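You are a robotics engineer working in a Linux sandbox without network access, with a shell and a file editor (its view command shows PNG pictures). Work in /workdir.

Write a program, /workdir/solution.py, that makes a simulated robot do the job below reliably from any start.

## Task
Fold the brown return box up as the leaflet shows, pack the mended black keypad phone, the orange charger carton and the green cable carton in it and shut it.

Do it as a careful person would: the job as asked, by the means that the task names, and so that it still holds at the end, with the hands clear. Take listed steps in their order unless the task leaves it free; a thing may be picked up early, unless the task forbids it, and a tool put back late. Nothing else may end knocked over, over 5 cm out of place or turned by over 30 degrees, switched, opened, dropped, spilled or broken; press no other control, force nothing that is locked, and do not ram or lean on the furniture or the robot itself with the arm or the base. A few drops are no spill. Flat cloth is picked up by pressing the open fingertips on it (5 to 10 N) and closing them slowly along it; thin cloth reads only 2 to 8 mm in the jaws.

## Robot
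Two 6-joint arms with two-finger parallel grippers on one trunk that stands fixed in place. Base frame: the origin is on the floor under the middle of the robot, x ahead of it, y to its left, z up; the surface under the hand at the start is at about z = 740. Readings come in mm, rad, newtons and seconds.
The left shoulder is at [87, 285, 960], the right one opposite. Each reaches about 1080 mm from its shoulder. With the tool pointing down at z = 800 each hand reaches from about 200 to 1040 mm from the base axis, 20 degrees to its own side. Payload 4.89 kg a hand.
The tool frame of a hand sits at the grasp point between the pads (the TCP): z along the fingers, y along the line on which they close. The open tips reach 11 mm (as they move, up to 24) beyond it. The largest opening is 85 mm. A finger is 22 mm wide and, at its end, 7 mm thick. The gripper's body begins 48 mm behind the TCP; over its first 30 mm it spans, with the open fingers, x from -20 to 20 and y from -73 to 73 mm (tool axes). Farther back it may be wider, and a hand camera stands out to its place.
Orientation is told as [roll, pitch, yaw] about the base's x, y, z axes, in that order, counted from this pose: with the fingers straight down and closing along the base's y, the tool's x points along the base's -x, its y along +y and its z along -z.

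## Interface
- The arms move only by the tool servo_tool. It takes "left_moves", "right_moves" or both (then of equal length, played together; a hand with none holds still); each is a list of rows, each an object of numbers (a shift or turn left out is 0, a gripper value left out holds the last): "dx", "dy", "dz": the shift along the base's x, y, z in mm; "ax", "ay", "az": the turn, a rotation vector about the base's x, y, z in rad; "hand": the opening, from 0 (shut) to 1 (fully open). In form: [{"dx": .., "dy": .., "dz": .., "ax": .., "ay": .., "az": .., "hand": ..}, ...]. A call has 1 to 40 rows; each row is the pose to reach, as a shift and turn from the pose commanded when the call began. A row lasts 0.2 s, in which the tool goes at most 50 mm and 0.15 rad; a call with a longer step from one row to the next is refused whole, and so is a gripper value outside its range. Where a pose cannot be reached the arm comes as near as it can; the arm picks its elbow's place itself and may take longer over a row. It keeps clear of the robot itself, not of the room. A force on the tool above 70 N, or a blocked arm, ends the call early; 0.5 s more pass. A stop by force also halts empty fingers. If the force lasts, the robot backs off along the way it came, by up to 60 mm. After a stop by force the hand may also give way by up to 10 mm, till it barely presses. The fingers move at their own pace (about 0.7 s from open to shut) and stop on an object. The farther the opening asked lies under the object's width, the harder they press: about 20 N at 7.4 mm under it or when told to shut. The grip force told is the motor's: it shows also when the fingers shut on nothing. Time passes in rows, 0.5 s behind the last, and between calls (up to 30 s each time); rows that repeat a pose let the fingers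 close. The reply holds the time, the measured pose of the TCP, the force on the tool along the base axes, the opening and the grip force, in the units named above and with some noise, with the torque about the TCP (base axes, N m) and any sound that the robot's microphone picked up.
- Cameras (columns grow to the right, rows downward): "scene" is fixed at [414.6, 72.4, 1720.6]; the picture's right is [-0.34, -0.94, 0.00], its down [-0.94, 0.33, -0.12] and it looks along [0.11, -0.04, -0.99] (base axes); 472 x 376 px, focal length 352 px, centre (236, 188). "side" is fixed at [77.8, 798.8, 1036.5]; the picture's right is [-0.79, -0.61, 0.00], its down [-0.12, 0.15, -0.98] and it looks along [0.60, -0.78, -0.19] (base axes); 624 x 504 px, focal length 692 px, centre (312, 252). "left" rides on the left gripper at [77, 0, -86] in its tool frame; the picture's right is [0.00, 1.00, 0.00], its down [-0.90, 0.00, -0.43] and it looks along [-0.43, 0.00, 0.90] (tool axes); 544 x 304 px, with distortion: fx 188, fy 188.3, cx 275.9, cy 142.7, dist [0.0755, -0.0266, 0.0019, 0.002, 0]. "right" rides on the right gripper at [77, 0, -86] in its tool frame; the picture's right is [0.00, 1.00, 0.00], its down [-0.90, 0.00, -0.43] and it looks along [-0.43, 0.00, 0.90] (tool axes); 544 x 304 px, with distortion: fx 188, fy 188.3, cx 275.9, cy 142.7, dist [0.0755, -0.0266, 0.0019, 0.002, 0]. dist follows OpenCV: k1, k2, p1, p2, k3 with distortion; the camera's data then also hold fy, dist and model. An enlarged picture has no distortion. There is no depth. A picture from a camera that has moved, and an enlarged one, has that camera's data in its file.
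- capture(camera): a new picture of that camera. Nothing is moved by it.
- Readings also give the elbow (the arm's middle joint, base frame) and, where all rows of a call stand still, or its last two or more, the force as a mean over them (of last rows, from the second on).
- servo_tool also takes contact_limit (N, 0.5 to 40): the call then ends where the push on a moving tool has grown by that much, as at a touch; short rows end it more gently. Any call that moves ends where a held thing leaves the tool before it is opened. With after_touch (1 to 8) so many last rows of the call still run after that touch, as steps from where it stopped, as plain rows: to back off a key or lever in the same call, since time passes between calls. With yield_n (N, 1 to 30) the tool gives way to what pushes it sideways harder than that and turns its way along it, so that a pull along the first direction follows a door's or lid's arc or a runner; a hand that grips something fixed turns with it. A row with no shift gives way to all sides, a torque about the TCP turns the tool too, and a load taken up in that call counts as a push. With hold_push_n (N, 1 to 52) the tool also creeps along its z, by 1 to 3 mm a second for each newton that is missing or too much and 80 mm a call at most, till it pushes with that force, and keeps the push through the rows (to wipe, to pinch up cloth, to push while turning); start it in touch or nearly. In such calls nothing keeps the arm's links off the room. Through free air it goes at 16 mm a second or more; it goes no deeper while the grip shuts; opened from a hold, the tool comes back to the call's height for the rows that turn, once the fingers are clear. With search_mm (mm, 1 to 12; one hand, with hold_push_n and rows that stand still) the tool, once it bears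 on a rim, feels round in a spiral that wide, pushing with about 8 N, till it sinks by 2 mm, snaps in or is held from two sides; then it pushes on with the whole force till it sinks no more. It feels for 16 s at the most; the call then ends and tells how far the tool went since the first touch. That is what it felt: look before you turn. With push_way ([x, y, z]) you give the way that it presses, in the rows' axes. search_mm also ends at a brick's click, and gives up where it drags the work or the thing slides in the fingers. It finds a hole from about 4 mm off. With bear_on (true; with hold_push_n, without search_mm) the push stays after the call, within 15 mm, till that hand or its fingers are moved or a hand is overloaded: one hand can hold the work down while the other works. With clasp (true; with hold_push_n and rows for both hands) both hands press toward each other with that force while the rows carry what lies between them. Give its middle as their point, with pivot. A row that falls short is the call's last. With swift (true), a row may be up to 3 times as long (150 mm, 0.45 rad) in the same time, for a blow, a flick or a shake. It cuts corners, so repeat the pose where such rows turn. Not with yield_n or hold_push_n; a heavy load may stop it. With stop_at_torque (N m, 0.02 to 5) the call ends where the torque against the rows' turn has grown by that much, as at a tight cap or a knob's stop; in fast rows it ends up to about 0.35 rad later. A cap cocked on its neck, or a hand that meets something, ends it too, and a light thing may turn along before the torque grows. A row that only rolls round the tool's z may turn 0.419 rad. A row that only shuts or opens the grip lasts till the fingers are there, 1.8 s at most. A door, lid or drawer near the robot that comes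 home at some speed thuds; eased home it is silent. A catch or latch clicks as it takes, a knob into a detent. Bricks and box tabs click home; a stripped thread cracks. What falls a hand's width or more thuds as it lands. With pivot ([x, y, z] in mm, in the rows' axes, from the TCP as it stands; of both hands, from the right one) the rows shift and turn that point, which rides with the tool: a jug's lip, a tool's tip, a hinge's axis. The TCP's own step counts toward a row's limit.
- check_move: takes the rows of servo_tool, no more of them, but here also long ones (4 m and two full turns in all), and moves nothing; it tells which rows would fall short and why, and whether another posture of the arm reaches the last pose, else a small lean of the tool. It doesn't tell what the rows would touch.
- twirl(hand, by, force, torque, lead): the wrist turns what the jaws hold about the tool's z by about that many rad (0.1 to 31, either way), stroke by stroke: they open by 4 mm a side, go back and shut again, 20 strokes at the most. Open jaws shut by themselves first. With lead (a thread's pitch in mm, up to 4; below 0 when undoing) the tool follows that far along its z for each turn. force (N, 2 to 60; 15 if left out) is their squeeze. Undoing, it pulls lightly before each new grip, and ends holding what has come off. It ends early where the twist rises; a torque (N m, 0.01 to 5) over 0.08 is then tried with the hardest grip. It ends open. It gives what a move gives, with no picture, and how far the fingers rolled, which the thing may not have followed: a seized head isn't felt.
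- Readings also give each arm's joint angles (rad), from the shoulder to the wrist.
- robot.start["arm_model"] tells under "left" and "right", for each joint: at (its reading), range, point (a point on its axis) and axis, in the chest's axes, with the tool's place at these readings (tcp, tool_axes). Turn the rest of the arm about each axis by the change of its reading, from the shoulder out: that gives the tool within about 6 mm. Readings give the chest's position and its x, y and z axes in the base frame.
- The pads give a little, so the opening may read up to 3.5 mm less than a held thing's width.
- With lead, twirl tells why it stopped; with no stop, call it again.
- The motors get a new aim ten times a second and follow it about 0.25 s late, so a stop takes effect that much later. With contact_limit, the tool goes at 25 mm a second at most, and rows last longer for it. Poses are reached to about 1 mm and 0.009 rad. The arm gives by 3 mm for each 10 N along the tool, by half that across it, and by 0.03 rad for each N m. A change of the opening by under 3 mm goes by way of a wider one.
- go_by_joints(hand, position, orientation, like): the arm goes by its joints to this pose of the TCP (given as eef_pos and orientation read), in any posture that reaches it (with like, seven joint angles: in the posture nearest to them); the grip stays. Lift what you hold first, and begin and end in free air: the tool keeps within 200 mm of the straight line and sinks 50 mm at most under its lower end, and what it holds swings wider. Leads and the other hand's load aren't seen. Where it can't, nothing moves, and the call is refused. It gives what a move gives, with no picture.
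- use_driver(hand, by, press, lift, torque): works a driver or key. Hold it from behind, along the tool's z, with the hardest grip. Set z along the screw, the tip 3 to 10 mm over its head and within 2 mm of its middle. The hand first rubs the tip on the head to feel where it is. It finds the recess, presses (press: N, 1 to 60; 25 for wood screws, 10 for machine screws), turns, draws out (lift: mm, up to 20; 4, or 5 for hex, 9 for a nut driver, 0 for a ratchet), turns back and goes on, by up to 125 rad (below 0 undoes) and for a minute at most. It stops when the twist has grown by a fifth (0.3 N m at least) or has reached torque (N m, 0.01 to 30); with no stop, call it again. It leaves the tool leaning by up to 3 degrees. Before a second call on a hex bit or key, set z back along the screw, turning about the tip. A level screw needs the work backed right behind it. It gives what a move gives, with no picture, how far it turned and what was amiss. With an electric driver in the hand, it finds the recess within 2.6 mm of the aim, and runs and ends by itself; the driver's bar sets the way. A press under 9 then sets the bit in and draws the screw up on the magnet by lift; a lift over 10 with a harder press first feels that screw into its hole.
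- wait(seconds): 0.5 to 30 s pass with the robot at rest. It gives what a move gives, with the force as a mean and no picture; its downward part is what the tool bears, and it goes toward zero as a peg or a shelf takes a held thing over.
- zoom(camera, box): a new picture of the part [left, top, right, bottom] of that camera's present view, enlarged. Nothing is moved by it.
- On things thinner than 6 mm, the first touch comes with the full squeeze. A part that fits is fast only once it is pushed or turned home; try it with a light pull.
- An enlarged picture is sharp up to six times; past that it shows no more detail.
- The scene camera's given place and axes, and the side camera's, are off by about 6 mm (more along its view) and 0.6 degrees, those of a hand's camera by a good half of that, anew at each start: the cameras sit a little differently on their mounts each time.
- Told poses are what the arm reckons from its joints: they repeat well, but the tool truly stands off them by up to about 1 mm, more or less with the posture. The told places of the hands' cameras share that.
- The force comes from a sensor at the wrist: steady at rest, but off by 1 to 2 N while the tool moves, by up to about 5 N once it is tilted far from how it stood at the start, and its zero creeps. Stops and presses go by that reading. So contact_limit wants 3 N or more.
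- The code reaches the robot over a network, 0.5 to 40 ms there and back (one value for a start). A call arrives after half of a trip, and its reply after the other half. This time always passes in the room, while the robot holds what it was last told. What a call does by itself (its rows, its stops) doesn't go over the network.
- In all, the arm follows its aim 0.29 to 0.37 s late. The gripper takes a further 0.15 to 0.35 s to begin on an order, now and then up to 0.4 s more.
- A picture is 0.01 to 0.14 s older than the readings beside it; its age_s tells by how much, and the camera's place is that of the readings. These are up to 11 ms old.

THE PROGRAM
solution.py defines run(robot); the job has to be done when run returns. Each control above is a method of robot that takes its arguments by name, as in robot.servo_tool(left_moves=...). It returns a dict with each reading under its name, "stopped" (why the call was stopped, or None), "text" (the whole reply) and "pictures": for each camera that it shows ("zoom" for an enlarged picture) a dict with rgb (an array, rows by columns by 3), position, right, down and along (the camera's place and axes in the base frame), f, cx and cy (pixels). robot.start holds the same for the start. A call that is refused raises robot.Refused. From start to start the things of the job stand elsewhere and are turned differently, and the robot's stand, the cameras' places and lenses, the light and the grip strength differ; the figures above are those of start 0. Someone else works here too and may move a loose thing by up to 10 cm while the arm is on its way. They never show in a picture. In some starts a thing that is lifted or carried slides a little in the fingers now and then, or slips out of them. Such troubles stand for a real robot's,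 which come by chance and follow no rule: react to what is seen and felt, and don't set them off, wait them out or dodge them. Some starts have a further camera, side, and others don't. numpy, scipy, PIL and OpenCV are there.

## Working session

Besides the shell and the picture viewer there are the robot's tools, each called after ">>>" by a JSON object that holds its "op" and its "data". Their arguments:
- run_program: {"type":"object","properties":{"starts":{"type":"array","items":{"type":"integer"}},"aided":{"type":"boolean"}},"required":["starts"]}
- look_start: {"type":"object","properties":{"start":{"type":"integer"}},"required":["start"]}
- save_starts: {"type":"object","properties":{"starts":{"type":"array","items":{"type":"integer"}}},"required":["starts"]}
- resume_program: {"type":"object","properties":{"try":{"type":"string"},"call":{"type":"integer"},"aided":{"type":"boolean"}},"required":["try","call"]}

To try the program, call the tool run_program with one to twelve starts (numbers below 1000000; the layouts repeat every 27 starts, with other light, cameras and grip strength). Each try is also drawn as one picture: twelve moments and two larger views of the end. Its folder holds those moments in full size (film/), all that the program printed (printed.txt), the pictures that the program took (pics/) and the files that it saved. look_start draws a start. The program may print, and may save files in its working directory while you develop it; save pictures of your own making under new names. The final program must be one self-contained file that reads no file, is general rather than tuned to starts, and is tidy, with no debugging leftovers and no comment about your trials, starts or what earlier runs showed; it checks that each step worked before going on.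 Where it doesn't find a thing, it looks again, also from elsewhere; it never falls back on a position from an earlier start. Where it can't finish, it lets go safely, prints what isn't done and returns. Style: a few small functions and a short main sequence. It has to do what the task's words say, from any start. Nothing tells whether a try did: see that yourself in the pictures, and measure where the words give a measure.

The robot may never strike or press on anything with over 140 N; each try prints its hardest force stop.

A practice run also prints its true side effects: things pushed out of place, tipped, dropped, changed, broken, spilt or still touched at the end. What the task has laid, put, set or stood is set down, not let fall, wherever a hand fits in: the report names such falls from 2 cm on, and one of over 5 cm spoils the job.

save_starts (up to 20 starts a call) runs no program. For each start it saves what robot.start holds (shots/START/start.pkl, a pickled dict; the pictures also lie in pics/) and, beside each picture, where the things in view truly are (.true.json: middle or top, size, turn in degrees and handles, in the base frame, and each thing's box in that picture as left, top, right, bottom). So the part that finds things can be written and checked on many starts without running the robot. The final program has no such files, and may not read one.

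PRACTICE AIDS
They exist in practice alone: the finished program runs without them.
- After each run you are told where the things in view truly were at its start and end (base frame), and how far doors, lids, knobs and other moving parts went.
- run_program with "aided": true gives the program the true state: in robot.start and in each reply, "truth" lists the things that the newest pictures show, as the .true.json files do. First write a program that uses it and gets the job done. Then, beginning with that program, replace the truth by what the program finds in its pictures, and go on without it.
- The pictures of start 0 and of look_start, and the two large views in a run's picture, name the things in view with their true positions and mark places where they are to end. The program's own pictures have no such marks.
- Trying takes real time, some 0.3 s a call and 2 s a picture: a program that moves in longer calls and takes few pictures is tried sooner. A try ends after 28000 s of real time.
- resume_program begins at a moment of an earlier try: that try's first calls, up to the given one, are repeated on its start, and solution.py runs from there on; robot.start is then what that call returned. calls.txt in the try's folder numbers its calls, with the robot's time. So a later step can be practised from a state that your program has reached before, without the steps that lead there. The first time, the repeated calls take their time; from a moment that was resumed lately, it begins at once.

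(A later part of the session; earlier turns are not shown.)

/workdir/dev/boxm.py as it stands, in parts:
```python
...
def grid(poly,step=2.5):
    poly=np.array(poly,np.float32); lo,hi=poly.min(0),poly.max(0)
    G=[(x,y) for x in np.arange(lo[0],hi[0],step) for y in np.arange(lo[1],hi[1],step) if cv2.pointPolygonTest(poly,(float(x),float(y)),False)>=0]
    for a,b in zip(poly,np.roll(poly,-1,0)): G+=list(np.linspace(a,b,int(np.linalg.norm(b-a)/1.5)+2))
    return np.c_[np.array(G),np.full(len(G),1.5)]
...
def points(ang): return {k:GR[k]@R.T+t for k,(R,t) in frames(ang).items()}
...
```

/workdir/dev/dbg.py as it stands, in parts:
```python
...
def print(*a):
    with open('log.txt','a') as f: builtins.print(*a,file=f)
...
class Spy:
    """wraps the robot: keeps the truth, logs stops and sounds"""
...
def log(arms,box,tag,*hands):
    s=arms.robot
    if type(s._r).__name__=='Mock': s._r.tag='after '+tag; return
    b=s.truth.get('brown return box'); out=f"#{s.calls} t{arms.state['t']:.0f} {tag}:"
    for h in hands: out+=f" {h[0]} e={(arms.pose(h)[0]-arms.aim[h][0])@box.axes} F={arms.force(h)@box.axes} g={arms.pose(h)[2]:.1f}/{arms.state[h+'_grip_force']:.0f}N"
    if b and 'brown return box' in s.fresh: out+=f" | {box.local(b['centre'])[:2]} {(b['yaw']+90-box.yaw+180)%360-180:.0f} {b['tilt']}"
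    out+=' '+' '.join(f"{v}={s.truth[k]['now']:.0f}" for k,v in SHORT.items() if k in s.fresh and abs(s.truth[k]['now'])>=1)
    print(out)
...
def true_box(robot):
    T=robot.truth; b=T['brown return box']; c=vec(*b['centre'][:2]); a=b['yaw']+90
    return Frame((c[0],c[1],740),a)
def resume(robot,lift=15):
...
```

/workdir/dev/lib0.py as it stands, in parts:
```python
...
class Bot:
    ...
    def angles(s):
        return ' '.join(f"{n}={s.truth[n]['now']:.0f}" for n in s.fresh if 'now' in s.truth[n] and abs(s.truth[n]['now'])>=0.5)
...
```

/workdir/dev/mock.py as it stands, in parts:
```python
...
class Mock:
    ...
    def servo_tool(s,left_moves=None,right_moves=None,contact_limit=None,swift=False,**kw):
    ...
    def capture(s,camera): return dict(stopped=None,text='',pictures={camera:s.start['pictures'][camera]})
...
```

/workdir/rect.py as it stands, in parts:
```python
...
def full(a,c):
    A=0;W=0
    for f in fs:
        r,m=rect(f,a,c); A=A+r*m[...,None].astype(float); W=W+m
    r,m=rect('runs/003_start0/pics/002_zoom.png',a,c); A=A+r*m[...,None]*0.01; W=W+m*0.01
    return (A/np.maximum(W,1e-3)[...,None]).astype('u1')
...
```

```bash
cd /workdir; mkdir -p src; cat > src/1core.py <<'EOF'
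"""Folds the return box as its leaflet shows, packs the phone and the two cartons in it and shuts it.

Everything is found with the hands' cameras. One hand holds the card down while the shut fingers of the
other fold it, and each step is looked at before the next. Lengths are in mm, angles in degrees.
"""
from collections import namedtuple

import cv2
import numpy as np
from scipy.optimize import least_squares
from scipy.spatial.transform import Rotation

SIDE = {"left": 1, "right": -1}
OTHER = {"left": "right", "right": "left"}
DOWN = np.diag([-1.0, 1.0, -1.0])  # the tool's axes at orientation [0, 0, 0]
OPEN = 85.0
TABLE = 740.0


class Missed(Exception):
    """A step went wrong, and may be tried again."""


class Failed(Exception):
    """The job can't be finished."""


# ---------------------------------------------------------------- frames and arms

def vec(*xs):
    return np.array(xs, float)


def polar(radius, angle):
    return radius * vec(np.cos(np.radians(angle)), np.sin(np.radians(angle)))


def turn(x=0.0, y=0.0, z=0.0):
    """Rotation matrix of a rotation vector."""
    return Rotation.from_rotvec([x, y, z], degrees=True).as_matrix()


def wrapped(angle, period=360):
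    return (angle + period / 2) % period - period / 2


def tip_reach(gap):
    """How far the fingertips stand beyond the TCP at this opening."""
    return float(np.interp(gap, [0, 20, 40, 60, 85], [24, 24, 22.3, 18.8, 11]))


class Frame:
    """A level frame, on the table unless a height is given."""

    def __init__(self, x, y, yaw=0.0, z=TABLE):
        self.origin, self.yaw, self.axes = vec(x, y, z), yaw, turn(z=yaw)

    def world(self, p):
        return np.asarray(p, float) @ self.axes.T + self.origin

    def local(self, p):
        return (np.asarray(p, float) - self.origin) @ self.axes

    def near(self, other, mm, degrees, period=360):
        return np.linalg.norm((self.origin - other.origin)[:2]) < mm and abs(wrapped(self.yaw - other.yaw, period)) < degrees

    def pose(self, point, yaw=0.0, lean=(0, 0), gap=0.0, touch=(0, 0)):
        """The pose of a hand whose fingertips are at `point`: their middle, or the spot `touch` (x, y) beside it.
        The hand's body leans by so many degrees toward x and y."""
        tilt = turn(-lean[1], lean[0])
        tcp = vec(*point) - tilt @ vec(*touch, -tip_reach(gap))
        return self.world(tcp), self.axes @ tilt @ turn(z=yaw) @ DOWN, gap


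class Arms:
    """Both arms, moved through lists of poses (position, axes, opening)."""

    def __init__(self, robot):
        self.robot, self.state = robot, robot.start
        self.aim = {hand: self.pose(hand) for hand in SIDE}

    def pose(self, hand):
        axes = Rotation.from_euler("xyz", self.state[hand + "_orientation"]).as_matrix() @ DOWN
        return vec(*self.state[hand + "_eef_pos"]), axes, self.state[hand + "_opening"]

    def force(self, hand):
        return vec(*self.state[hand + "_contact_force"])

    def wait(self, seconds):
        self.state = self.robot.wait(seconds=seconds)

    def steps(self, hand, poses, speed):
        """The way through the poses, cut into rows of 0.2 s at `speed` mm/s."""
        rows, (p, axes, _) = [], self.aim[hand]
        for q, new_axes, gap in poses:
            spin = Rotation.from_matrix(new_axes @ axes.T).as_rotvec()
            n = max(1, int(np.ceil(max(np.linalg.norm(q - p) / (0.2 * speed), np.linalg.norm(spin) / 0.14) - 0.01)))
            rows += [(p + (q - p) * t, Rotation.from_rotvec(spin * t).as_matrix() @ axes, gap) for t in np.arange(1, n + 1) / n]
            p, axes = q, new_axes
        return rows

    def row(self, hand, pose):
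        p, axes, _ = self.aim[hand]
        numbers = [*(pose[0] - p), *Rotation.from_matrix(pose[1] @ axes.T).as_rotvec(), np.clip(pose[2] / OPEN, 0, 1)]
        return dict(zip(("dx", "dy", "dz", "ax", "ay", "az", "hand"), map(float, numbers)))

    def move(self, speed=230.0, touch=None, **ways):
        """Moves the hands named through their poses. With `touch` (N) it ends at a touch and tells if there was one."""
        rows = {hand: self.steps(hand, poses, speed) for hand, poses in ways.items()}
        count = max(map(len, rows.values()))
        for first in range(0, count, 40):
            call = {"contact_limit": touch} if touch else {}
            for hand, way in rows.items():
                part = (way + way[-1:] * count)[first:min(first + 40, count)]
                call[hand + "_moves"] = [self.row(hand, pose) for pose in part]
                self.aim[hand] = part[-1]
            self.state = self.robot.servo_tool(**call)
            stopped, short = self.state["stopped"], "hand out of reach" in self.state["text"]
            if stopped or short:
                for hand in SIDE if stopped else ways:
                    self.aim[hand] = (*self.pose(hand)[:2], self.aim[hand][2])
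                if stopped and "as much as was asked" in stopped:
                    return True
                raise Missed(stopped or "a pose is out of reach")
        return False

    def go(self, hand, *poses, **options):
        return self.move(**{hand: poses}, **options)

    def both(self, way, **options):
        """Moves both hands; `way` gives the poses for the left (1) and the right (-1) one."""
        return self.move(**{hand: way(s) for hand, s in SIDE.items()}, **options)

    def shifted(self, hand, by, gap=None):
        p, axes, old_gap = self.aim[hand]
        return p + by, axes, old_gap if gap is None else gap

    def rise(self, height=110):
        """Takes the hands that are lower straight up to this height over the table."""
        lack = {hand: TABLE + height - self.aim[hand][0][2] for hand in SIDE}
        ways = {hand: [self.shifted(hand, vec(0, 0, mm))] for hand, mm in lack.items() if mm > 5}
        if ways:
            self.move(150, **ways)
EOF
cat > src/2model.py <<'EOF'


# ---------------------------------------------------------------- the box and the goods
# The box's frame lies under the middle of its floor; x runs toward the lid, y to the left.

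FLOOR_X, FLOOR_Y, WALL, CARD = 61.5, 96.5, 47.0, 3.0
EAR_X, FRONT = 58.2, 98.9  # FRONT: from the front wall's crease to the inner wall's edge
LID, LIP, WING_Y = 113.0, 38.5, 92.0  # LIP: the width of the lid's flap and wings
FLAP_X = FLOOR_X + WALL + LID
MIDDLE = vec(48, 0, 0)  # of the flat blank


def strip(x0, x1, y0, y1=None):
    """The outline of a panel that lies evenly about the x axis."""
    return [(x0, y0), (x1, y1 or y0), (x1, -(y1 or y0)), (x0, -y0)]


PANELS = {  # name: the panel it hangs on, a point of the crease, the crease's axis, the outline
    "floor": (None, (0, 0), (0, 0), strip(-FLOOR_X, FLOOR_X, FLOOR_Y)),
    "front wall": ("floor", (-FLOOR_X, 0), (0, 1), strip(-FLOOR_X, -108.6, 98.7)),
    "wall top": ("front wall", (-108.6, 0), (0, 1), strip(-108.6, -115.6, 94)),
    "inner wall": ("wall top", (-115.6, 0), (0, 1), strip(-115.6, -160.4, 91)),
    "back wall": ("floor", (FLOOR_X, 0), (0, -1), strip(FLOOR_X, 108.5, FLOOR_Y)),
    "lid": ("back wall", (108.5, 0), (0, -1), strip(108.5, FLAP_X, 92.8)),
    "flap": ("lid", (FLAP_X, 0), (0, -1), strip(FLAP_X, 259.7, 87, 74.5)),
}
LEFT_PANELS = {
    "side": ("floor", (0, FLOOR_Y), (1, 0), [(-58.5, 96.5), (58.5, 96.5), (58.5, 143.7), (-58.5, 143.7)]),
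    "back ear": ("{} side", (EAR_X, 0), (0, -1), [(58, 100), (112.7, 100), (112.7, 131), (93, 141.8), (58, 141.8)]),
    "front ear": ("{} side", (-EAR_X, 0), (0, 1), [(-58, 100), (-117.7, 100), (-117.7, 131), (-97.5, 141.8), (-58, 141.8)]),
    "wing": ("lid", (0, WING_Y), (1, 0), [(215, 92), (199, 130.7), (157, 130.7), (131, 116), (120, 105), (115, 92)]),
    "tab": ("inner wall", (0, 0), (0, 0), [(-160, 37), (-163.5, 37), (-163.5, 70), (-160, 70)]),
}
PANELS.update({f"{hand} {name}": (parent.format(hand), vec(1, s) * crease, vec(s, 1) * axis, vec(1, s) * outline)
               for hand, s in SIDE.items() for name, (parent, crease, axis, outline) in LEFT_PANELS.items()})

# twist: the hand's yaw against the long side; grip: where the fingertips take it (ahead of its middle, and how high);
# spot: its place and yaw in the box, where the fingers have room beside it
Good = namedtuple("Good", "name colour length width height twist grip spot")
GOODS = [Good("phone", "black", 104, 45, 16, 0, (-8, 3), (25, 30, 90)),
         Good("charger carton", "orange", 68, 44, 24, 0, (-13, 11), (1, -50, 0)),
         Good("cable carton", "green", 70, 38, 18, -90, (0, 6), (-23, 25, 90))]


def prism(outline, height):
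    return np.array([(x, y, z) for z in (0, height) for x, y in outline], float)


def body(good):
    return prism(strip(-good.length / 2, good.length / 2, good.width / 2), good.height)


def panels(box, folds):
    """The corners of each panel, with the creases at these angles."""
    placed, solids = {None: (box.axes, box.origin)}, []
    for name, (parent, crease, axis, outline) in PANELS.items():
        (axes, shift), hinge = placed[parent], vec(*crease, CARD / 2)
        bend = turn(*vec(*axis) * folds.get(name, 0))
        placed[name] = axes, shift = axes @ bend, axes @ (hinge - bend @ hinge) + shift
        solids.append(prism(outline, CARD) @ axes.T + shift)
    return solids


def blank_at(middle, yaw):
    """The frame of the blank that has its middle here."""
    return Frame(*(middle - turn(z=yaw) @ MIDDLE)[:2], yaw)
EOF
cat > src/3see.py <<'EOF'


# ---------------------------------------------------------------- seeing

CELL = 3.0  # of the map of the table
MAP = np.stack(np.meshgrid(np.arange(120, 1020, CELL), np.arange(-480, 540, CELL), TABLE, indexing="ij"), -1)[:, :, 0]


def grown(mask, by):
    """The mask grown by so many cells, or shrunk if that is negative."""
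    disc = cv2.getStructuringElement(cv2.MORPH_ELLIPSE, (2 * abs(by) + 1,) * 2)
    return (cv2.dilate if by > 0 else cv2.erode)(mask.astype(np.uint8), disc) > 0


def largest(mask):
    _, labels, stats, _ = cv2.connectedComponentsWithStats(mask.astype(np.uint8))
    return labels == 1 + np.argmax(stats[1:, cv2.CC_STAT_AREA]) if len(stats) > 1 else mask


def footprint(solids):
    """The cells of the map under these convex bodies."""
    mask = np.zeros(MAP.shape[:2], np.uint8)
    for corners in solids:
        cv2.fillConvexPoly(mask, cv2.convexHull(np.round((corners - MAP[0, 0])[:, 1::-1] / CELL).astype(np.int32)), 1)
    return mask > 0


class Camera:
    """What is learnt about a hand's camera: the table's colour in it, and how far it sits off its told place."""

    def __init__(self):
        self.tint, self.error = None, np.zeros(6)

    def colours(self, rgb):
        """Warmth, greenness and brightness of each pixel against those of the table, on log scales."""
        r, g, b = np.log(cv2.GaussianBlur(rgb.astype(np.float32), (0, 0), 0.7) + 4).transpose(2, 0, 1)
        colours = np.dstack([r - b, 2 * g - r - b, (r + g + b) / 3])
        lit = colours[(colours[..., 2] > 4.1) & (abs(colours[..., 1] - 0.07) < 0.2)]
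        if self.tint is None:  # the table is the bluest of the large areas
            levels = np.arange(-0.8, 0.3, 0.02)
            warmth = next((w for w in levels if np.sum(abs(lit[:, 0] - w) < 0.05) > 0.025 * r.size), -0.35) + 0.04
        else:
            warmth = self.tint[0]
        table = lit[abs(lit[:, 0] - warmth) < 0.12]
        if self.tint is None or len(table) > 0.03 * r.size:
            self.tint = np.median(table, 0)
        return (colours - self.tint).transpose(2, 0, 1)


class View:
    """A picture from a hand's camera, sorted into colours."""

    def __init__(self, picture, camera, gap):
        self.camera, self.position = camera, vec(*picture["position"])
        self.axes = np.array([picture[way] for way in ("right", "down", "along")])
        self.lens = np.array([[picture["f"], 0, picture["cx"]], [0, picture.get("fy", picture["f"]), picture["cy"]], [0, 0, 1]])
        self.distortion = vec(*picture.get("dist", [0] * 5))
        warm, green, light = camera.colours(picture["rgb"])
        down, right = abs((np.indices(warm.shape).T.clip((self.lens[1, 2], 0)) - self.lens[1::-1, 2]).T / picture["f"])
        fingers = (down > 0.03 + gap / 800 + 0.4 * np.maximum(right - 0.15 - gap / 230, 0)) & ((right > gap / 280) | (down > 0.7))
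        plain = abs(green) < 0.25
        table = (abs(warm) < 0.18) & plain & (light > -0.6)
        card = (warm > 0.6) & (warm < 1.15) & plain & (light > -1.1)
        thing = grown(grown(~(table | card | fingers), -2), 2)
        self.masks = {"table": table, "card": card, "ground": table | card, "thing": thing,
                      "orange": thing & (warm > 1.15) & (light > -1.1), "green": thing & (green > 0.45) & (light > -1.1),
                      "black": thing & (light < -0.6) & (warm < 0.55)}

    def project(self, points):
        """Where points of the room appear in a picture of focal length 1 without distortion."""
        error = self.camera.error
        inside = ((points - self.position) @ self.axes.T + error[:3]) @ turn(*error[3:]).T
        return inside[..., :2] / np.maximum(inside[..., 2:], 10)

    def sample(self, points, *names):
        """Whether the picture shows these colours at these points of the room."""
        rays = self.project(points).reshape(-1, 2).clip(-1.6, 1.6)
        pixels = cv2.projectPoints(np.c_[rays, np.ones(len(rays))], np.zeros(3), np.zeros(3), self.lens, self.distortion)[0]
        x, y = np.round(pixels[:, 0]).astype(int).T
        height, width = self.masks["table"].shape
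        within = (x >= 0) & (x < width) & (y >= 0) & (y < height) & (abs(rays) < 1.6).all(1)
        return [(within & self.masks[name][y % height, x % width]).reshape(points.shape[:-1]) for name in names]

    def border(self, inner, outer):
        """Points of the picture where two colours meet."""
        y, x = np.nonzero(grown(self.masks[inner], 2) & grown(self.masks[outer], 2))
        pixels = np.c_[x, y][::3].astype(float)
        return cv2.undistortPoints(pixels[:, None], self.lens, self.distortion)[:, 0] if len(x) else np.zeros((0, 2))

    def outside(self, solids, points):
        """How many pixels the points lie outside the outline of the convex bodies."""
        nearest = np.full(len(points), np.inf)
        for corners in solids:
            flat = self.project(corners)
            hull = flat[cv2.convexHull(flat.astype(np.float32), returnPoints=False)[:, 0]]
            normals = (np.roll(hull, -1, 0) - hull)[:, ::-1] * (1, -1)
            normals /= np.linalg.norm(normals, axis=1, keepdims=True) + 1e-12
            nearest = np.minimum(nearest, (points @ normals.T - (hull * normals).sum(1)).max(1))
        return nearest * self.lens[0, 0]


class Borders:
    """The borders between two colours in some views, to which the outline of a shape is fitted."""

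    def __init__(self, views, inner, outer, around, within):
        self.points = [(view, view.border(inner, outer)) for view in views]
        self.points = [(view, points[abs(view.outside(around, points)) < within]) for view, points in self.points]

    def gaps(self, solids):
        return np.concatenate([view.outside(solids, points) for view, points in self.points])

    def misfit(self, solids, scale=2.0):
        gaps = self.gaps(solids) / scale
        return gaps / np.sqrt(1 + gaps ** 2)

    def share(self, solids):
        """The share of the border near the bodies that lies on their outline."""
        gaps = abs(self.gaps(solids))
        return np.sum(gaps < 2.5) / (np.sum(gaps < 10) + 20)

    def fit(self, shape, guess, doubt):
        """Changes the numbers in `guess` till the bodies that `shape` makes of them match the borders."""
        numbers = guess = vec(*guess)
        for scale in (6, 1.5):
            numbers = least_squares(lambda n: np.r_[self.misfit(shape(n), scale), (n - guess) / doubt], numbers,
                                    x_scale=doubt, ftol=1e-4, max_nfev=25).x
        return numbers


def chart(views, *names, height=0.0):
    """Maps that tell where the views show these colours, so high over the table."""
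    return np.any([view.sample(MAP + vec(0, 0, height), *names) for view in views], axis=0).astype(np.float32)


def search(score, ring_score, shape, yaws):
    """The frame in which the footprint of `shape` covers most of one score, and a ring round it most of the other."""
    centre, found = (150, 170), []
    for yaw in yaws:
        mask = footprint(shape(Frame(*MAP[centre][:2], yaw)))
        ring = grown(mask, 5) & ~mask
        reach = abs(np.argwhere(ring) - centre).max()
        part = np.s_[centre[0] - reach:centre[0] + reach + 1, centre[1] - reach:centre[1] + reach + 1]
        match = sum(cv2.filter2D(values, -1, pattern[part].astype(np.float32), borderType=cv2.BORDER_CONSTANT)
                    for values, pattern in ((score, mask), (ring_score, ring)))
        found.append((match.max(), Frame(*MAP.reshape(-1, 3)[match.argmax(), :2], yaw)))
    return max(found, key=lambda pair: pair[0])[1]


def search_box(views, folds, yaws):
    card, table = chart(views, "card", "table")
    return search(card - table, table - card, lambda frame: panels(frame, folds), yaws)


def fit_box(views, box, folds, creases=()):
    """Fits the box, and the angles of the creases named, to the views. Returns them, or None if it doesn't fit."""
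    folds, borders = dict(folds), Borders(views, "card", "table", panels(box, folds), 60)
    for names in (creases, ()) if creases else [()]:
        box = Frame(*borders.fit(lambda n: panels(Frame(*n), folds), [*box.origin[:2], box.yaw], vec(50, 50, 20)))
        for name in names:
            cost = lambda angle: np.sum(borders.misfit(panels(box, {**folds, name: angle})) ** 2) + abs(angle - folds.get(name, 0)) / 8
            folds[name] = min(range(-45, 106, 3), key=cost)
    log_fit(box, folds, creases, borders.share(panels(box, folds)))
    return (box, folds) if borders.share(panels(box, folds)) > 0.6 else None


def calibrate(views, cameras, box):
    """Fits the cameras' errors to views of the flat blank from different sides."""
    def shape(numbers):
        for camera, error in zip(cameras, numbers[3:].reshape(-1, 6)):
            camera.error = error
        return panels(Frame(*numbers[:3]), {})
    doubt = np.r_[50, 50, 20, np.tile([1.5, 1.5, 1.5, 0.15, 0.15, 0.15], len(cameras))]
    borders = Borders(views, "card", "table", panels(box, {}), 24)
    solids = shape(borders.fit(shape, np.r_[box.origin[:2], box.yaw, np.zeros(6 * len(cameras))], doubt))
    log_fit(box, {}, (), borders.share(solids))
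    return borders.share(solids) > 0.75


def find_good(views, good, area, box):
    """The frame of a good, if the views show it in that area of the map."""
    foreign = [other.colour for other in GOODS if other.colour not in (good.colour, "black")]
    thing, ground, own, *others = chart(views, "thing", "ground", good.colour, *foreign, height=good.height) * area
    shape = lambda frame: [frame.world(body(good))]
    rough = search(thing + 2 * own - ground - 4 * sum(others), (ground - thing) / 2, shape, range(-90, 90, 10))
    z = TABLE + CARD * all(abs(box.local(rough.origin)[:2]) < (FLOOR_X, FLOOR_Y))
    borders = Borders(views, "thing", "ground", shape(rough), 12)
    found = Frame(*borders.fit(lambda n: shape(Frame(*n, z)), [*rough.origin[:2], rough.yaw], vec(10, 10, 10)), z)
    top = footprint(shape(found))
    log_good(good, rough, found, own[top].mean(), thing[top].mean(), borders.share(shape(found)))
    return found if own[top].mean() > 0.1 and thing[top].mean() > 0.5 and borders.share(shape(found)) > 0.5 else None
EOF
cat > /tmp/g3.py <<'EOF'
import pickle,time,json,sys
for f in ('1core','2model','3see'): exec(open(f'/workdir/src/{f}.py').read())
np.set_printoptions(precision=1,suppress=True,linewidth=200)
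NAMES={'phone':'mended black keypad phone','charger carton':'orange charger carton','cable carton':'green cable carton'}
def log_fit(box,folds,creases,share): print('   fit',round(share,2),[(c,folds[c]) for c in creases])
def log_good(good,rough,found,own,thing,share):
    t=T[NAMES[good.name]]; print(f'   {good.name:15s}',rough.origin[:2]-t['centre'][:2],found.origin[:2]-t['centre'][:2],f"{wrapped(found.yaw-t['yaw']-90,180):.1f} own {own:.2f} thing {thing:.2f} share {share:.2f}")
ims=[]
for n in (0,8,14,18,7):
    V=pickle.load(open(f'/workdir/runs/034_start{n}/views.pkl','rb'))
    T={t['name']:t for t in json.load(open(f'/workdir/shots/{n}/pics/000_scene.true.json'))['things']}; b=T['brown return box']
    cams={h:Camera() for h in SIDE}; t0=time.time()
    views=[View(v['pic'],cams[v['hand']],0) for v in V]
    box=search_box(views[:2],{},range(-180,180,4)); t1=time.time()
    print(n,'true',b['centre'][:2],b['yaw']+90,'search',box.origin[:2],box.yaw,round(t1-t0,1))
    calibrate(views,list(cams.values()),box); t2=time.time()
    box,_=fit_box(views,box,{},['left side','flap']); t3=time.time()
    print('  ',box.origin[:2]-b['centre'][:2],round(wrapped(box.yaw-b['yaw']-90),2),round(t2-t1,1),round(t3-t2,1))
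    table,=chart(views[:2],'table'); g=largest((grown(table,-1))|footprint(panels(box,{})))&(table>0); P=MAP[g]; lo,hi=P.min(0),P.max(0); print('  table',lo,hi)
    area=((MAP>=lo)&(MAP<=hi)).all(2)
    thing,ground=chart(views[:2],'thing','ground')
    leaf=largest(area&~grown(table,1)&~grown(footprint(panels(box,{})),4)&((thing+ground)>0))
    for good in GOODS: find_good(views[:2],good,area&~leaf,box)
    print('  t',round(time.time()-t3,1))
    row=[]
    for v,d in [list(zip(views,V))[i] for i in (1,3)]:
        im=d['pic']['rgb'].copy()
        for k,c in (('thing',(255,255,255)),('orange',(255,0,0)),('green',(0,255,0)),('black',(255,0,255))): im[v.masks[k]]=im[v.masks[k]]*0.4+np.array(c)*0.6
        row.append(im)
    m=np.dstack([leaf*255,thing*120+area*60,table*255]).astype(np.uint8)[::-1,::-1]; row.append(np.pad(m,((0,4),(0,0),(0,0))))
    ims.append(np.hstack(row))
cv2.imwrite('/workdir/pics/m.png',np.vstack(ims)[...,::-1])
EOF
python3 /tmp/g3.py
```

```text
0 true [541.0, 148.0] 36.0 search [537. 150.] 36 1.3
   fit 0.98 []
   fit 0.98 [('left side', 0), ('flap', 0)]
   [-1.1 -0.8] 0.5 1.4 1.2
  table [ 327. -162.  740.] [1017.  414.  740.]
   phone           [-2. -1.] [-1.3  1.3] -4.1 own 0.13 thing 0.67 share 0.56
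   charger carton  [-259.  -99.] [-264.   -94.9] -53.1 own 0.00 thing 0.78 share 0.48
   cable carton    [-2. -2.] [ 0.7 -0.8] -1.2 own 0.28 thing 0.94 share 0.84
  t 1.1
8 true [627.0, 10.0] -66.0 search [627.  12.] -64 1.3
   fit 0.93 []
   fit 0.93 [('left side', 0), ('flap', 0)]
   [-0.6  1.1] -0.34 1.5 1.3
  table [ 378. -351.  740.] [1017.  219.  740.]
   phone           [ 0. -3.] [-1.9  4.9] 5.2 own 0.14 thing 0.55 share 0.47
   charger carton  [-91. 109.] [-90.9 107.2] -20.3 own 0.00 thing 0.73 share 0.51
   cable carton    [0. 5.] [1.7 1.1] 1.7 own 0.28 thing 0.53 share 0.85
  t 1.0
14 true [418.0, 168.0] 54.0 search [420. 174.] 56 1.2
   fit 0.92 []
   fit 0.92 [('left side', 0), ('flap', 9)]
   [-0.1 -0.1] 0.42 1.9 1.0
  table [ 228. -264.  740.] [948. 315. 740.]
   phone           [  4. -42.] [ -3.1 -48.5] -7.0 own 0.30 thing 0.37 share 0.46
   charger carton  [ 0. -9.] [-3.5 -2.8] 0.9 own 0.00 thing 0.61 share 0.60
   cable carton    [ 3. -3.] [ 1.9 -1.1] 1.9 own 0.27 thing 0.98 share 0.84
  t 1.0
18 true [528.0, 149.0] 9.0 search [531. 147.] 8 1.2
   fit 0.97 []
   fit 0.97 [('left side', 0), ('flap', 0)]
   [0.7 0.8] 0.07 1.2 1.1
  table [ 381. -210.  740.] [1017.  369.  740.]
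   phone           [1. 5.] [-2.1 -2.8] 0.3 own 0.15 thing 0.68 share 0.55
   charger carton  [-102.   18.] [-107.2   11.2] -49.4 own 0.00 thing 0.85 share 0.52
   cable carton    [0. 0.] [4.3 1.3] -0.7 own 0.26 thing 0.94 share 0.81
  t 1.0
7 true [443.0, 105.0] -19.0 search [450. 102.] -20 1.2
   fit 0.93 []
   fit 0.93 [('left side', 0), ('flap', 0)]
   [ 0.8 -0. ] -0.22 3.1 1.2
  table [ 228. -210.  740.] [948. 369. 740.]
   phone           [3. 0.] [-2.6  5. ] -3.8 own 0.22 thing 0.62 share 0.47
   charger carton  [-309.   -7.] [-303.2   -9.4] -79.0 own 0.00 thing 0.81 share 0.46
   cable carton    [ 2. -2.] [ 0.3 -1.4] -1.6 own 0.23 thing 0.97 share 0.81
  t 1.0
```

View /workdir/pics/m.png

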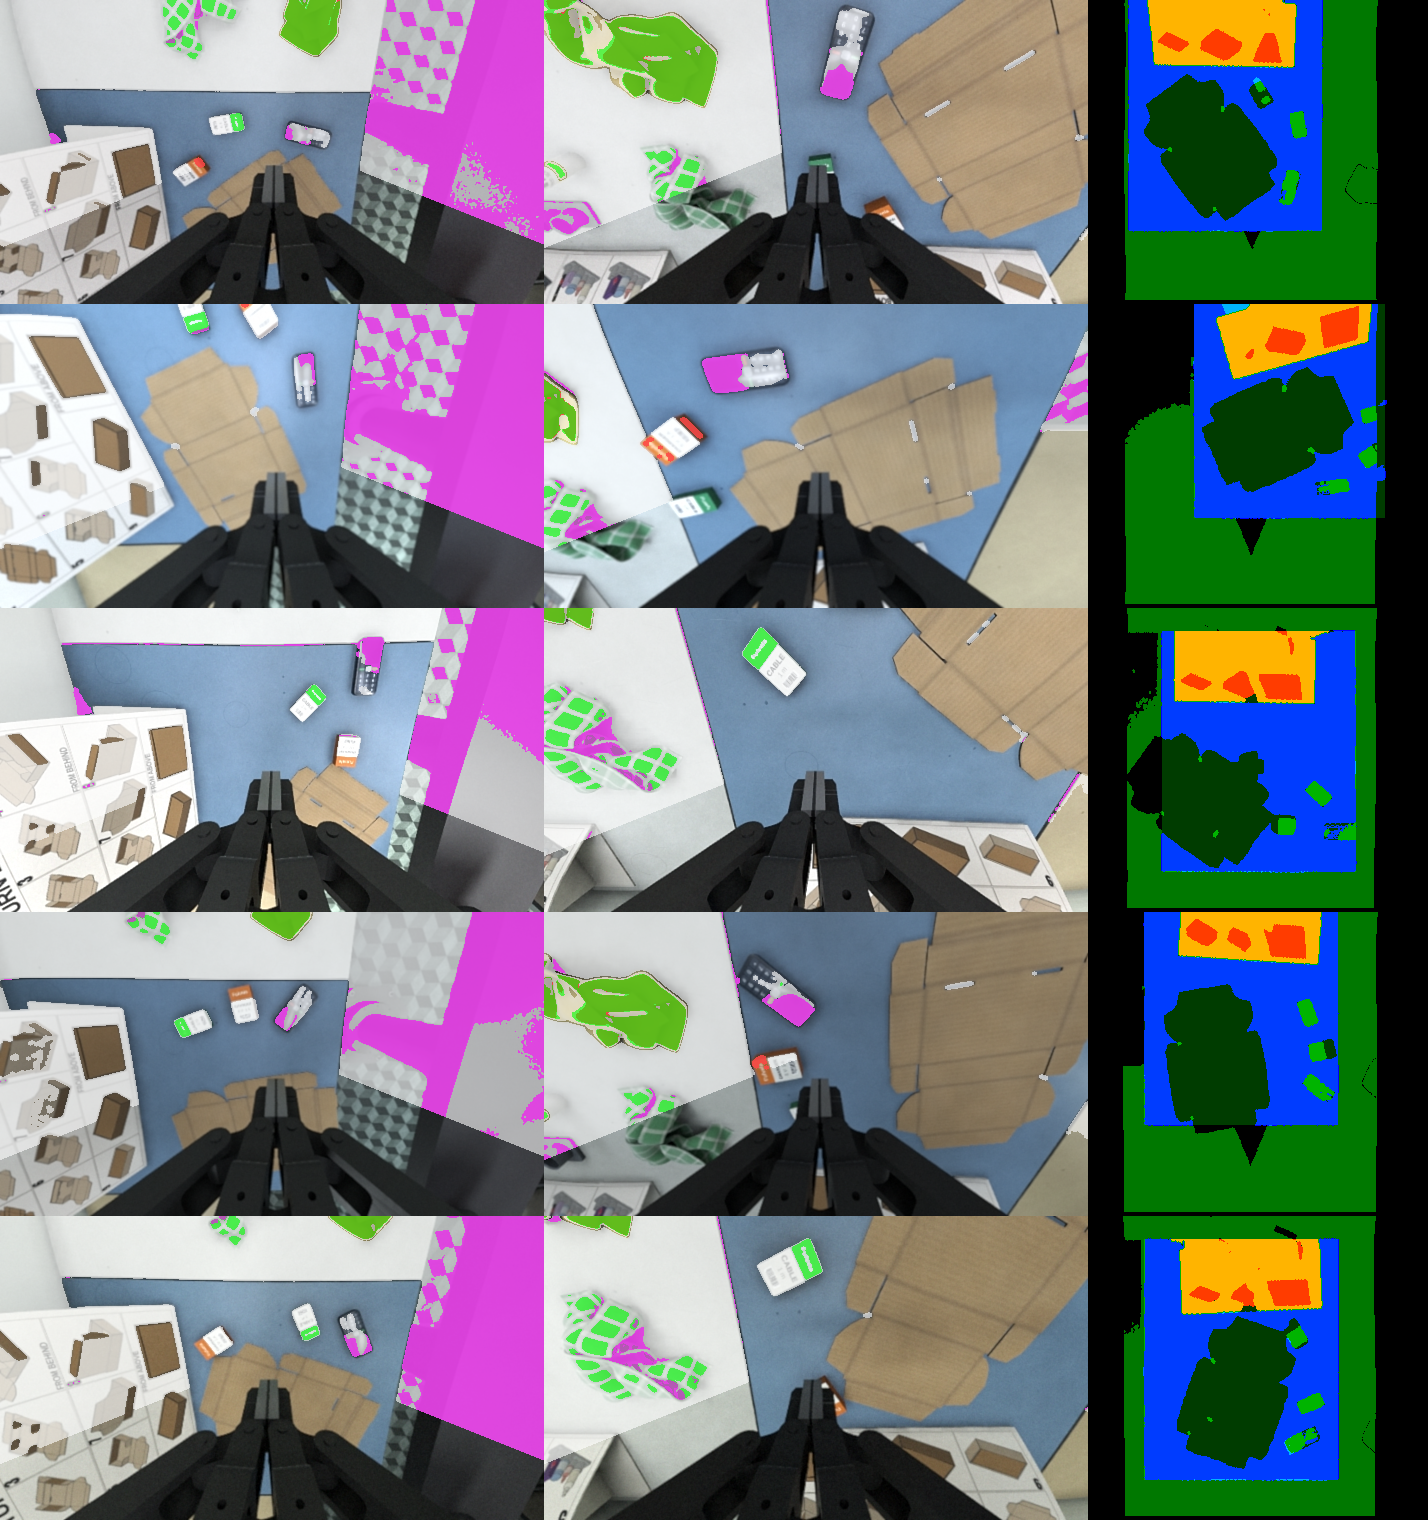

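```bash
cd /workdir; cat > /tmp/g4.py <<'EOF'
import pickle,time,json,sys
for f in ('1core','2model','3see'): exec(open(f'/workdir/src/{f}.py').read())
np.set_printoptions(precision=2,suppress=True,linewidth=200)
import matplotlib; matplotlib.use('Agg'); import matplotlib.pyplot as plt
NAMES={'phone':'mended black keypad phone','charger carton':'orange charger carton','cable carton':'green cable carton'}
fig,ax=plt.subplots(2,5,figsize=(20,9))
for col,n in enumerate((0,8,14,18,7)):
    V=pickle.load(open(f'/workdir/runs/034_start{n}/views.pkl','rb'))
    T={t['name']:t for t in json.load(open(f'/workdir/shots/{n}/pics/000_scene.true.json'))['things']}; b=T['brown return box']
    cams={h:Camera() for h in SIDE}
    for i,d in enumerate(V):
        v=View(d['pic'],cams[d['hand']],0)
        if d['hand']=='left': continue
        C=cams[d['hand']].colours(d['pic']['rgb']); H,W=C.shape[1:]
        yy,xx=np.indices((H,W)); P=cv2.undistortPoints(np.c_[xx.ravel(),yy.ravel()].astype(float)[:,None],v.lens,v.distortion)[:,0]
        ok=P[:,1]<0.05; C=C.reshape(3,-1)
        inside=v.outside(panels(Frame(*b['centre'][:2],b['yaw']+90),{}),P)
        for m,c in (((inside<-4),'tan'),((inside>5)&(inside<25)&(abs(C[0])<0.3),'blue')):
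            k=np.nonzero(m&ok)[0][::15]; ax[0,col].plot(C[0,k],C[1,k],'.',c=c,ms=1); ax[1,col].plot(C[0,k],C[2,k],'.',c=c,ms=1)
        for g in GOODS:
            t=T[NAMES[g.name]]; f=Frame(*t['centre'][:2],t['yaw']+90)
            k=np.nonzero((v.outside([f.world(body(g))],P)<-2)&ok)[0][::2]
            ax[0,col].plot(C[0,k],C[1,k],'.',c=g.colour,ms=1.5); ax[1,col].plot(C[0,k],C[2,k],'.',c=g.colour,ms=1.5)
    for r in (0,1): ax[r,col].grid(); ax[r,col].set_xlim(-0.5,2.3)
    ax[0,col].set_ylim(-0.7,1.3); ax[1,col].set_ylim(-2,1); ax[0,col].set_title(f'{n}: green vs warm'); ax[1,col].set_title('light vs warm')
plt.tight_layout(); plt.savefig('/workdir/pics/m.png',dpi=80)
EOF
python3 /tmp/g4.py
```

```text
Traceback (most recent call last):
  File "/tmp/g4.py", line 4, in <module>
    import matplotlib; matplotlib.use('Agg'); import matplotlib.pyplot as plt
    ^^^^^^^^^^^^^^^^^
ModuleNotFoundError: No module named 'matplotlib'
```

View /workdir/pics/m.png

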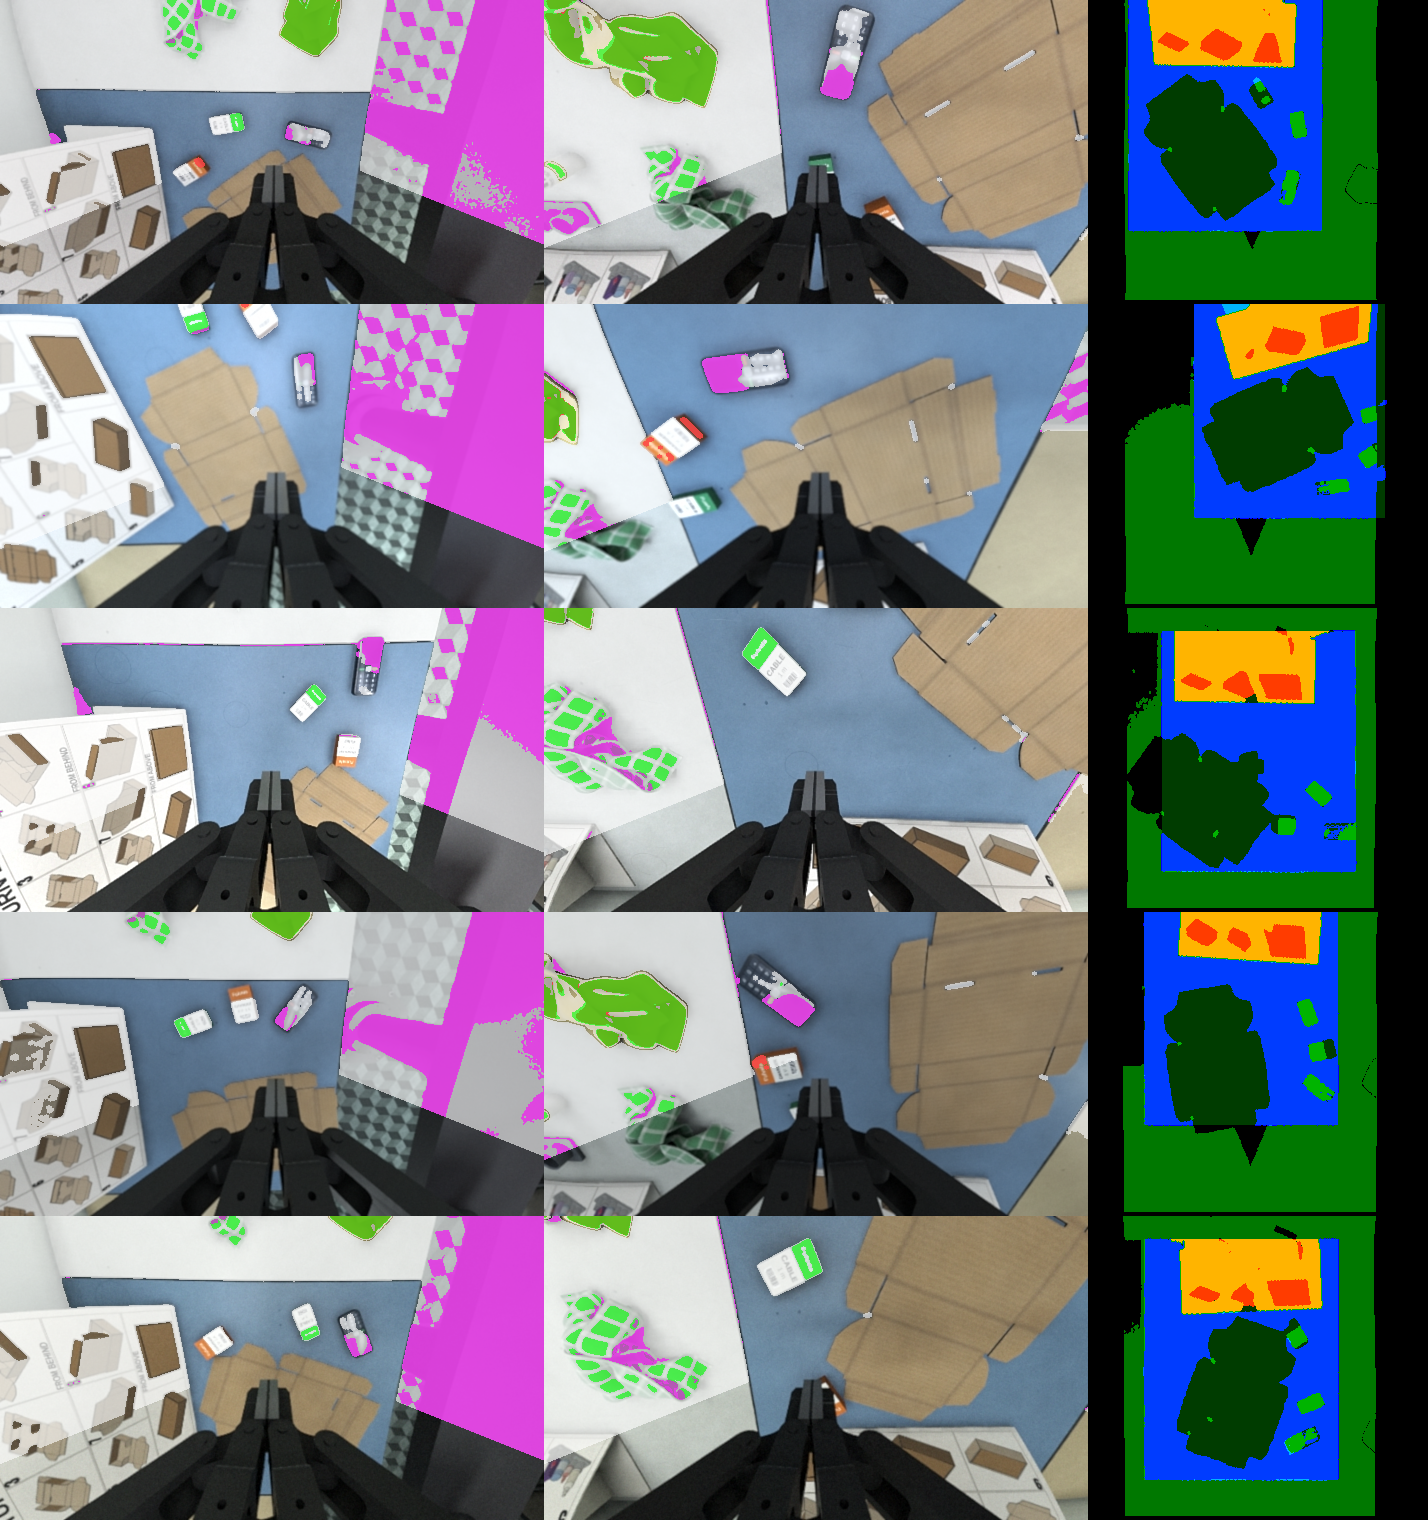

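```bash
cd /workdir; python3 - <<'EOF'
s=open('dev/dbg.py').read()
s=s.replace("return Frame((c[0],c[1],740),a)","return Frame(c[0],c[1],wrapped(a))")
s+='''
NAMES={'phone':'mended black keypad phone','charger carton':'orange charger carton','cable carton':'green cable carton'}
'''
open('src/dbg.py','w').write(s)
EOF
cat > dev/c1.py <<'EOF'
import pickle
def run(robot):
    robot=Spy(robot); arms=Arms(robot); base=Frame(0,0); out=[]
    def snap(tag,hands=SIDE):
        arms.wait(0.5)
        for h in hands:
            r=robot.capture(camera=h); out.append(dict(tag=tag,hand=h,pic=r['pictures'][h],pose=arms.pose(h),truth={k:dict(v) for k,v in robot.truth.items()}))
    try:
        arms.both(lambda s:[base.pose((530,30+240*s,380),-90*s,(0,-8*s),OPEN)])
        snap('survey')
        m=Frame(*true_box(robot).world(MIDDLE)[:2])
        arms.both(lambda s:[m.pose((0,100*s,170),-90*s,gap=OPEN)]); snap('look')
        arms.both(lambda s:[m.pose((-20,125*s,200),0,gap=OPEN)]); snap('y0')
        arms.both(lambda s:[m.pose((-30,150*s,200),60*s,gap=OPEN)]); snap('y60')
        arms.move(left=[m.pose((0,250,200),0,gap=OPEN)],right=[m.pose((-20,-200,200),0,gap=OPEN)])
        for g in GOODS:
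            for k in range(2):
                t=robot.truth[NAMES[g.name]]; f=Frame(*t['centre'][:2],wrapped(t['yaw']+90+g.twist,180))
                arms.go('right',f.pose((g.grip[0],0,90),gap=OPEN)); snap(g.name,['right'])
                if np.linalg.norm(f.origin[:2]-robot.truth[NAMES[g.name]]['centre'][:2])<5: break
                print('moved',g.name,f.origin,robot.truth[NAMES[g.name]]['centre'])
    except Missed as e: print('missed',e,arms.state['text'])
    print('grip',arms.state['left_grip_force'],'real',time.time()-robot.t0,'sim',arms.state['t'])
    pickle.dump(out,open('views.pkl','wb'))
EOF
./mk.sh src/1core.py src/dbg.py src/2model.py dev/c1.py; cat mk.sh
```

```text
#!/bin/bash
cd /workdir; cat "$@" > solution.py; python3 -m py_compile solution.py
```

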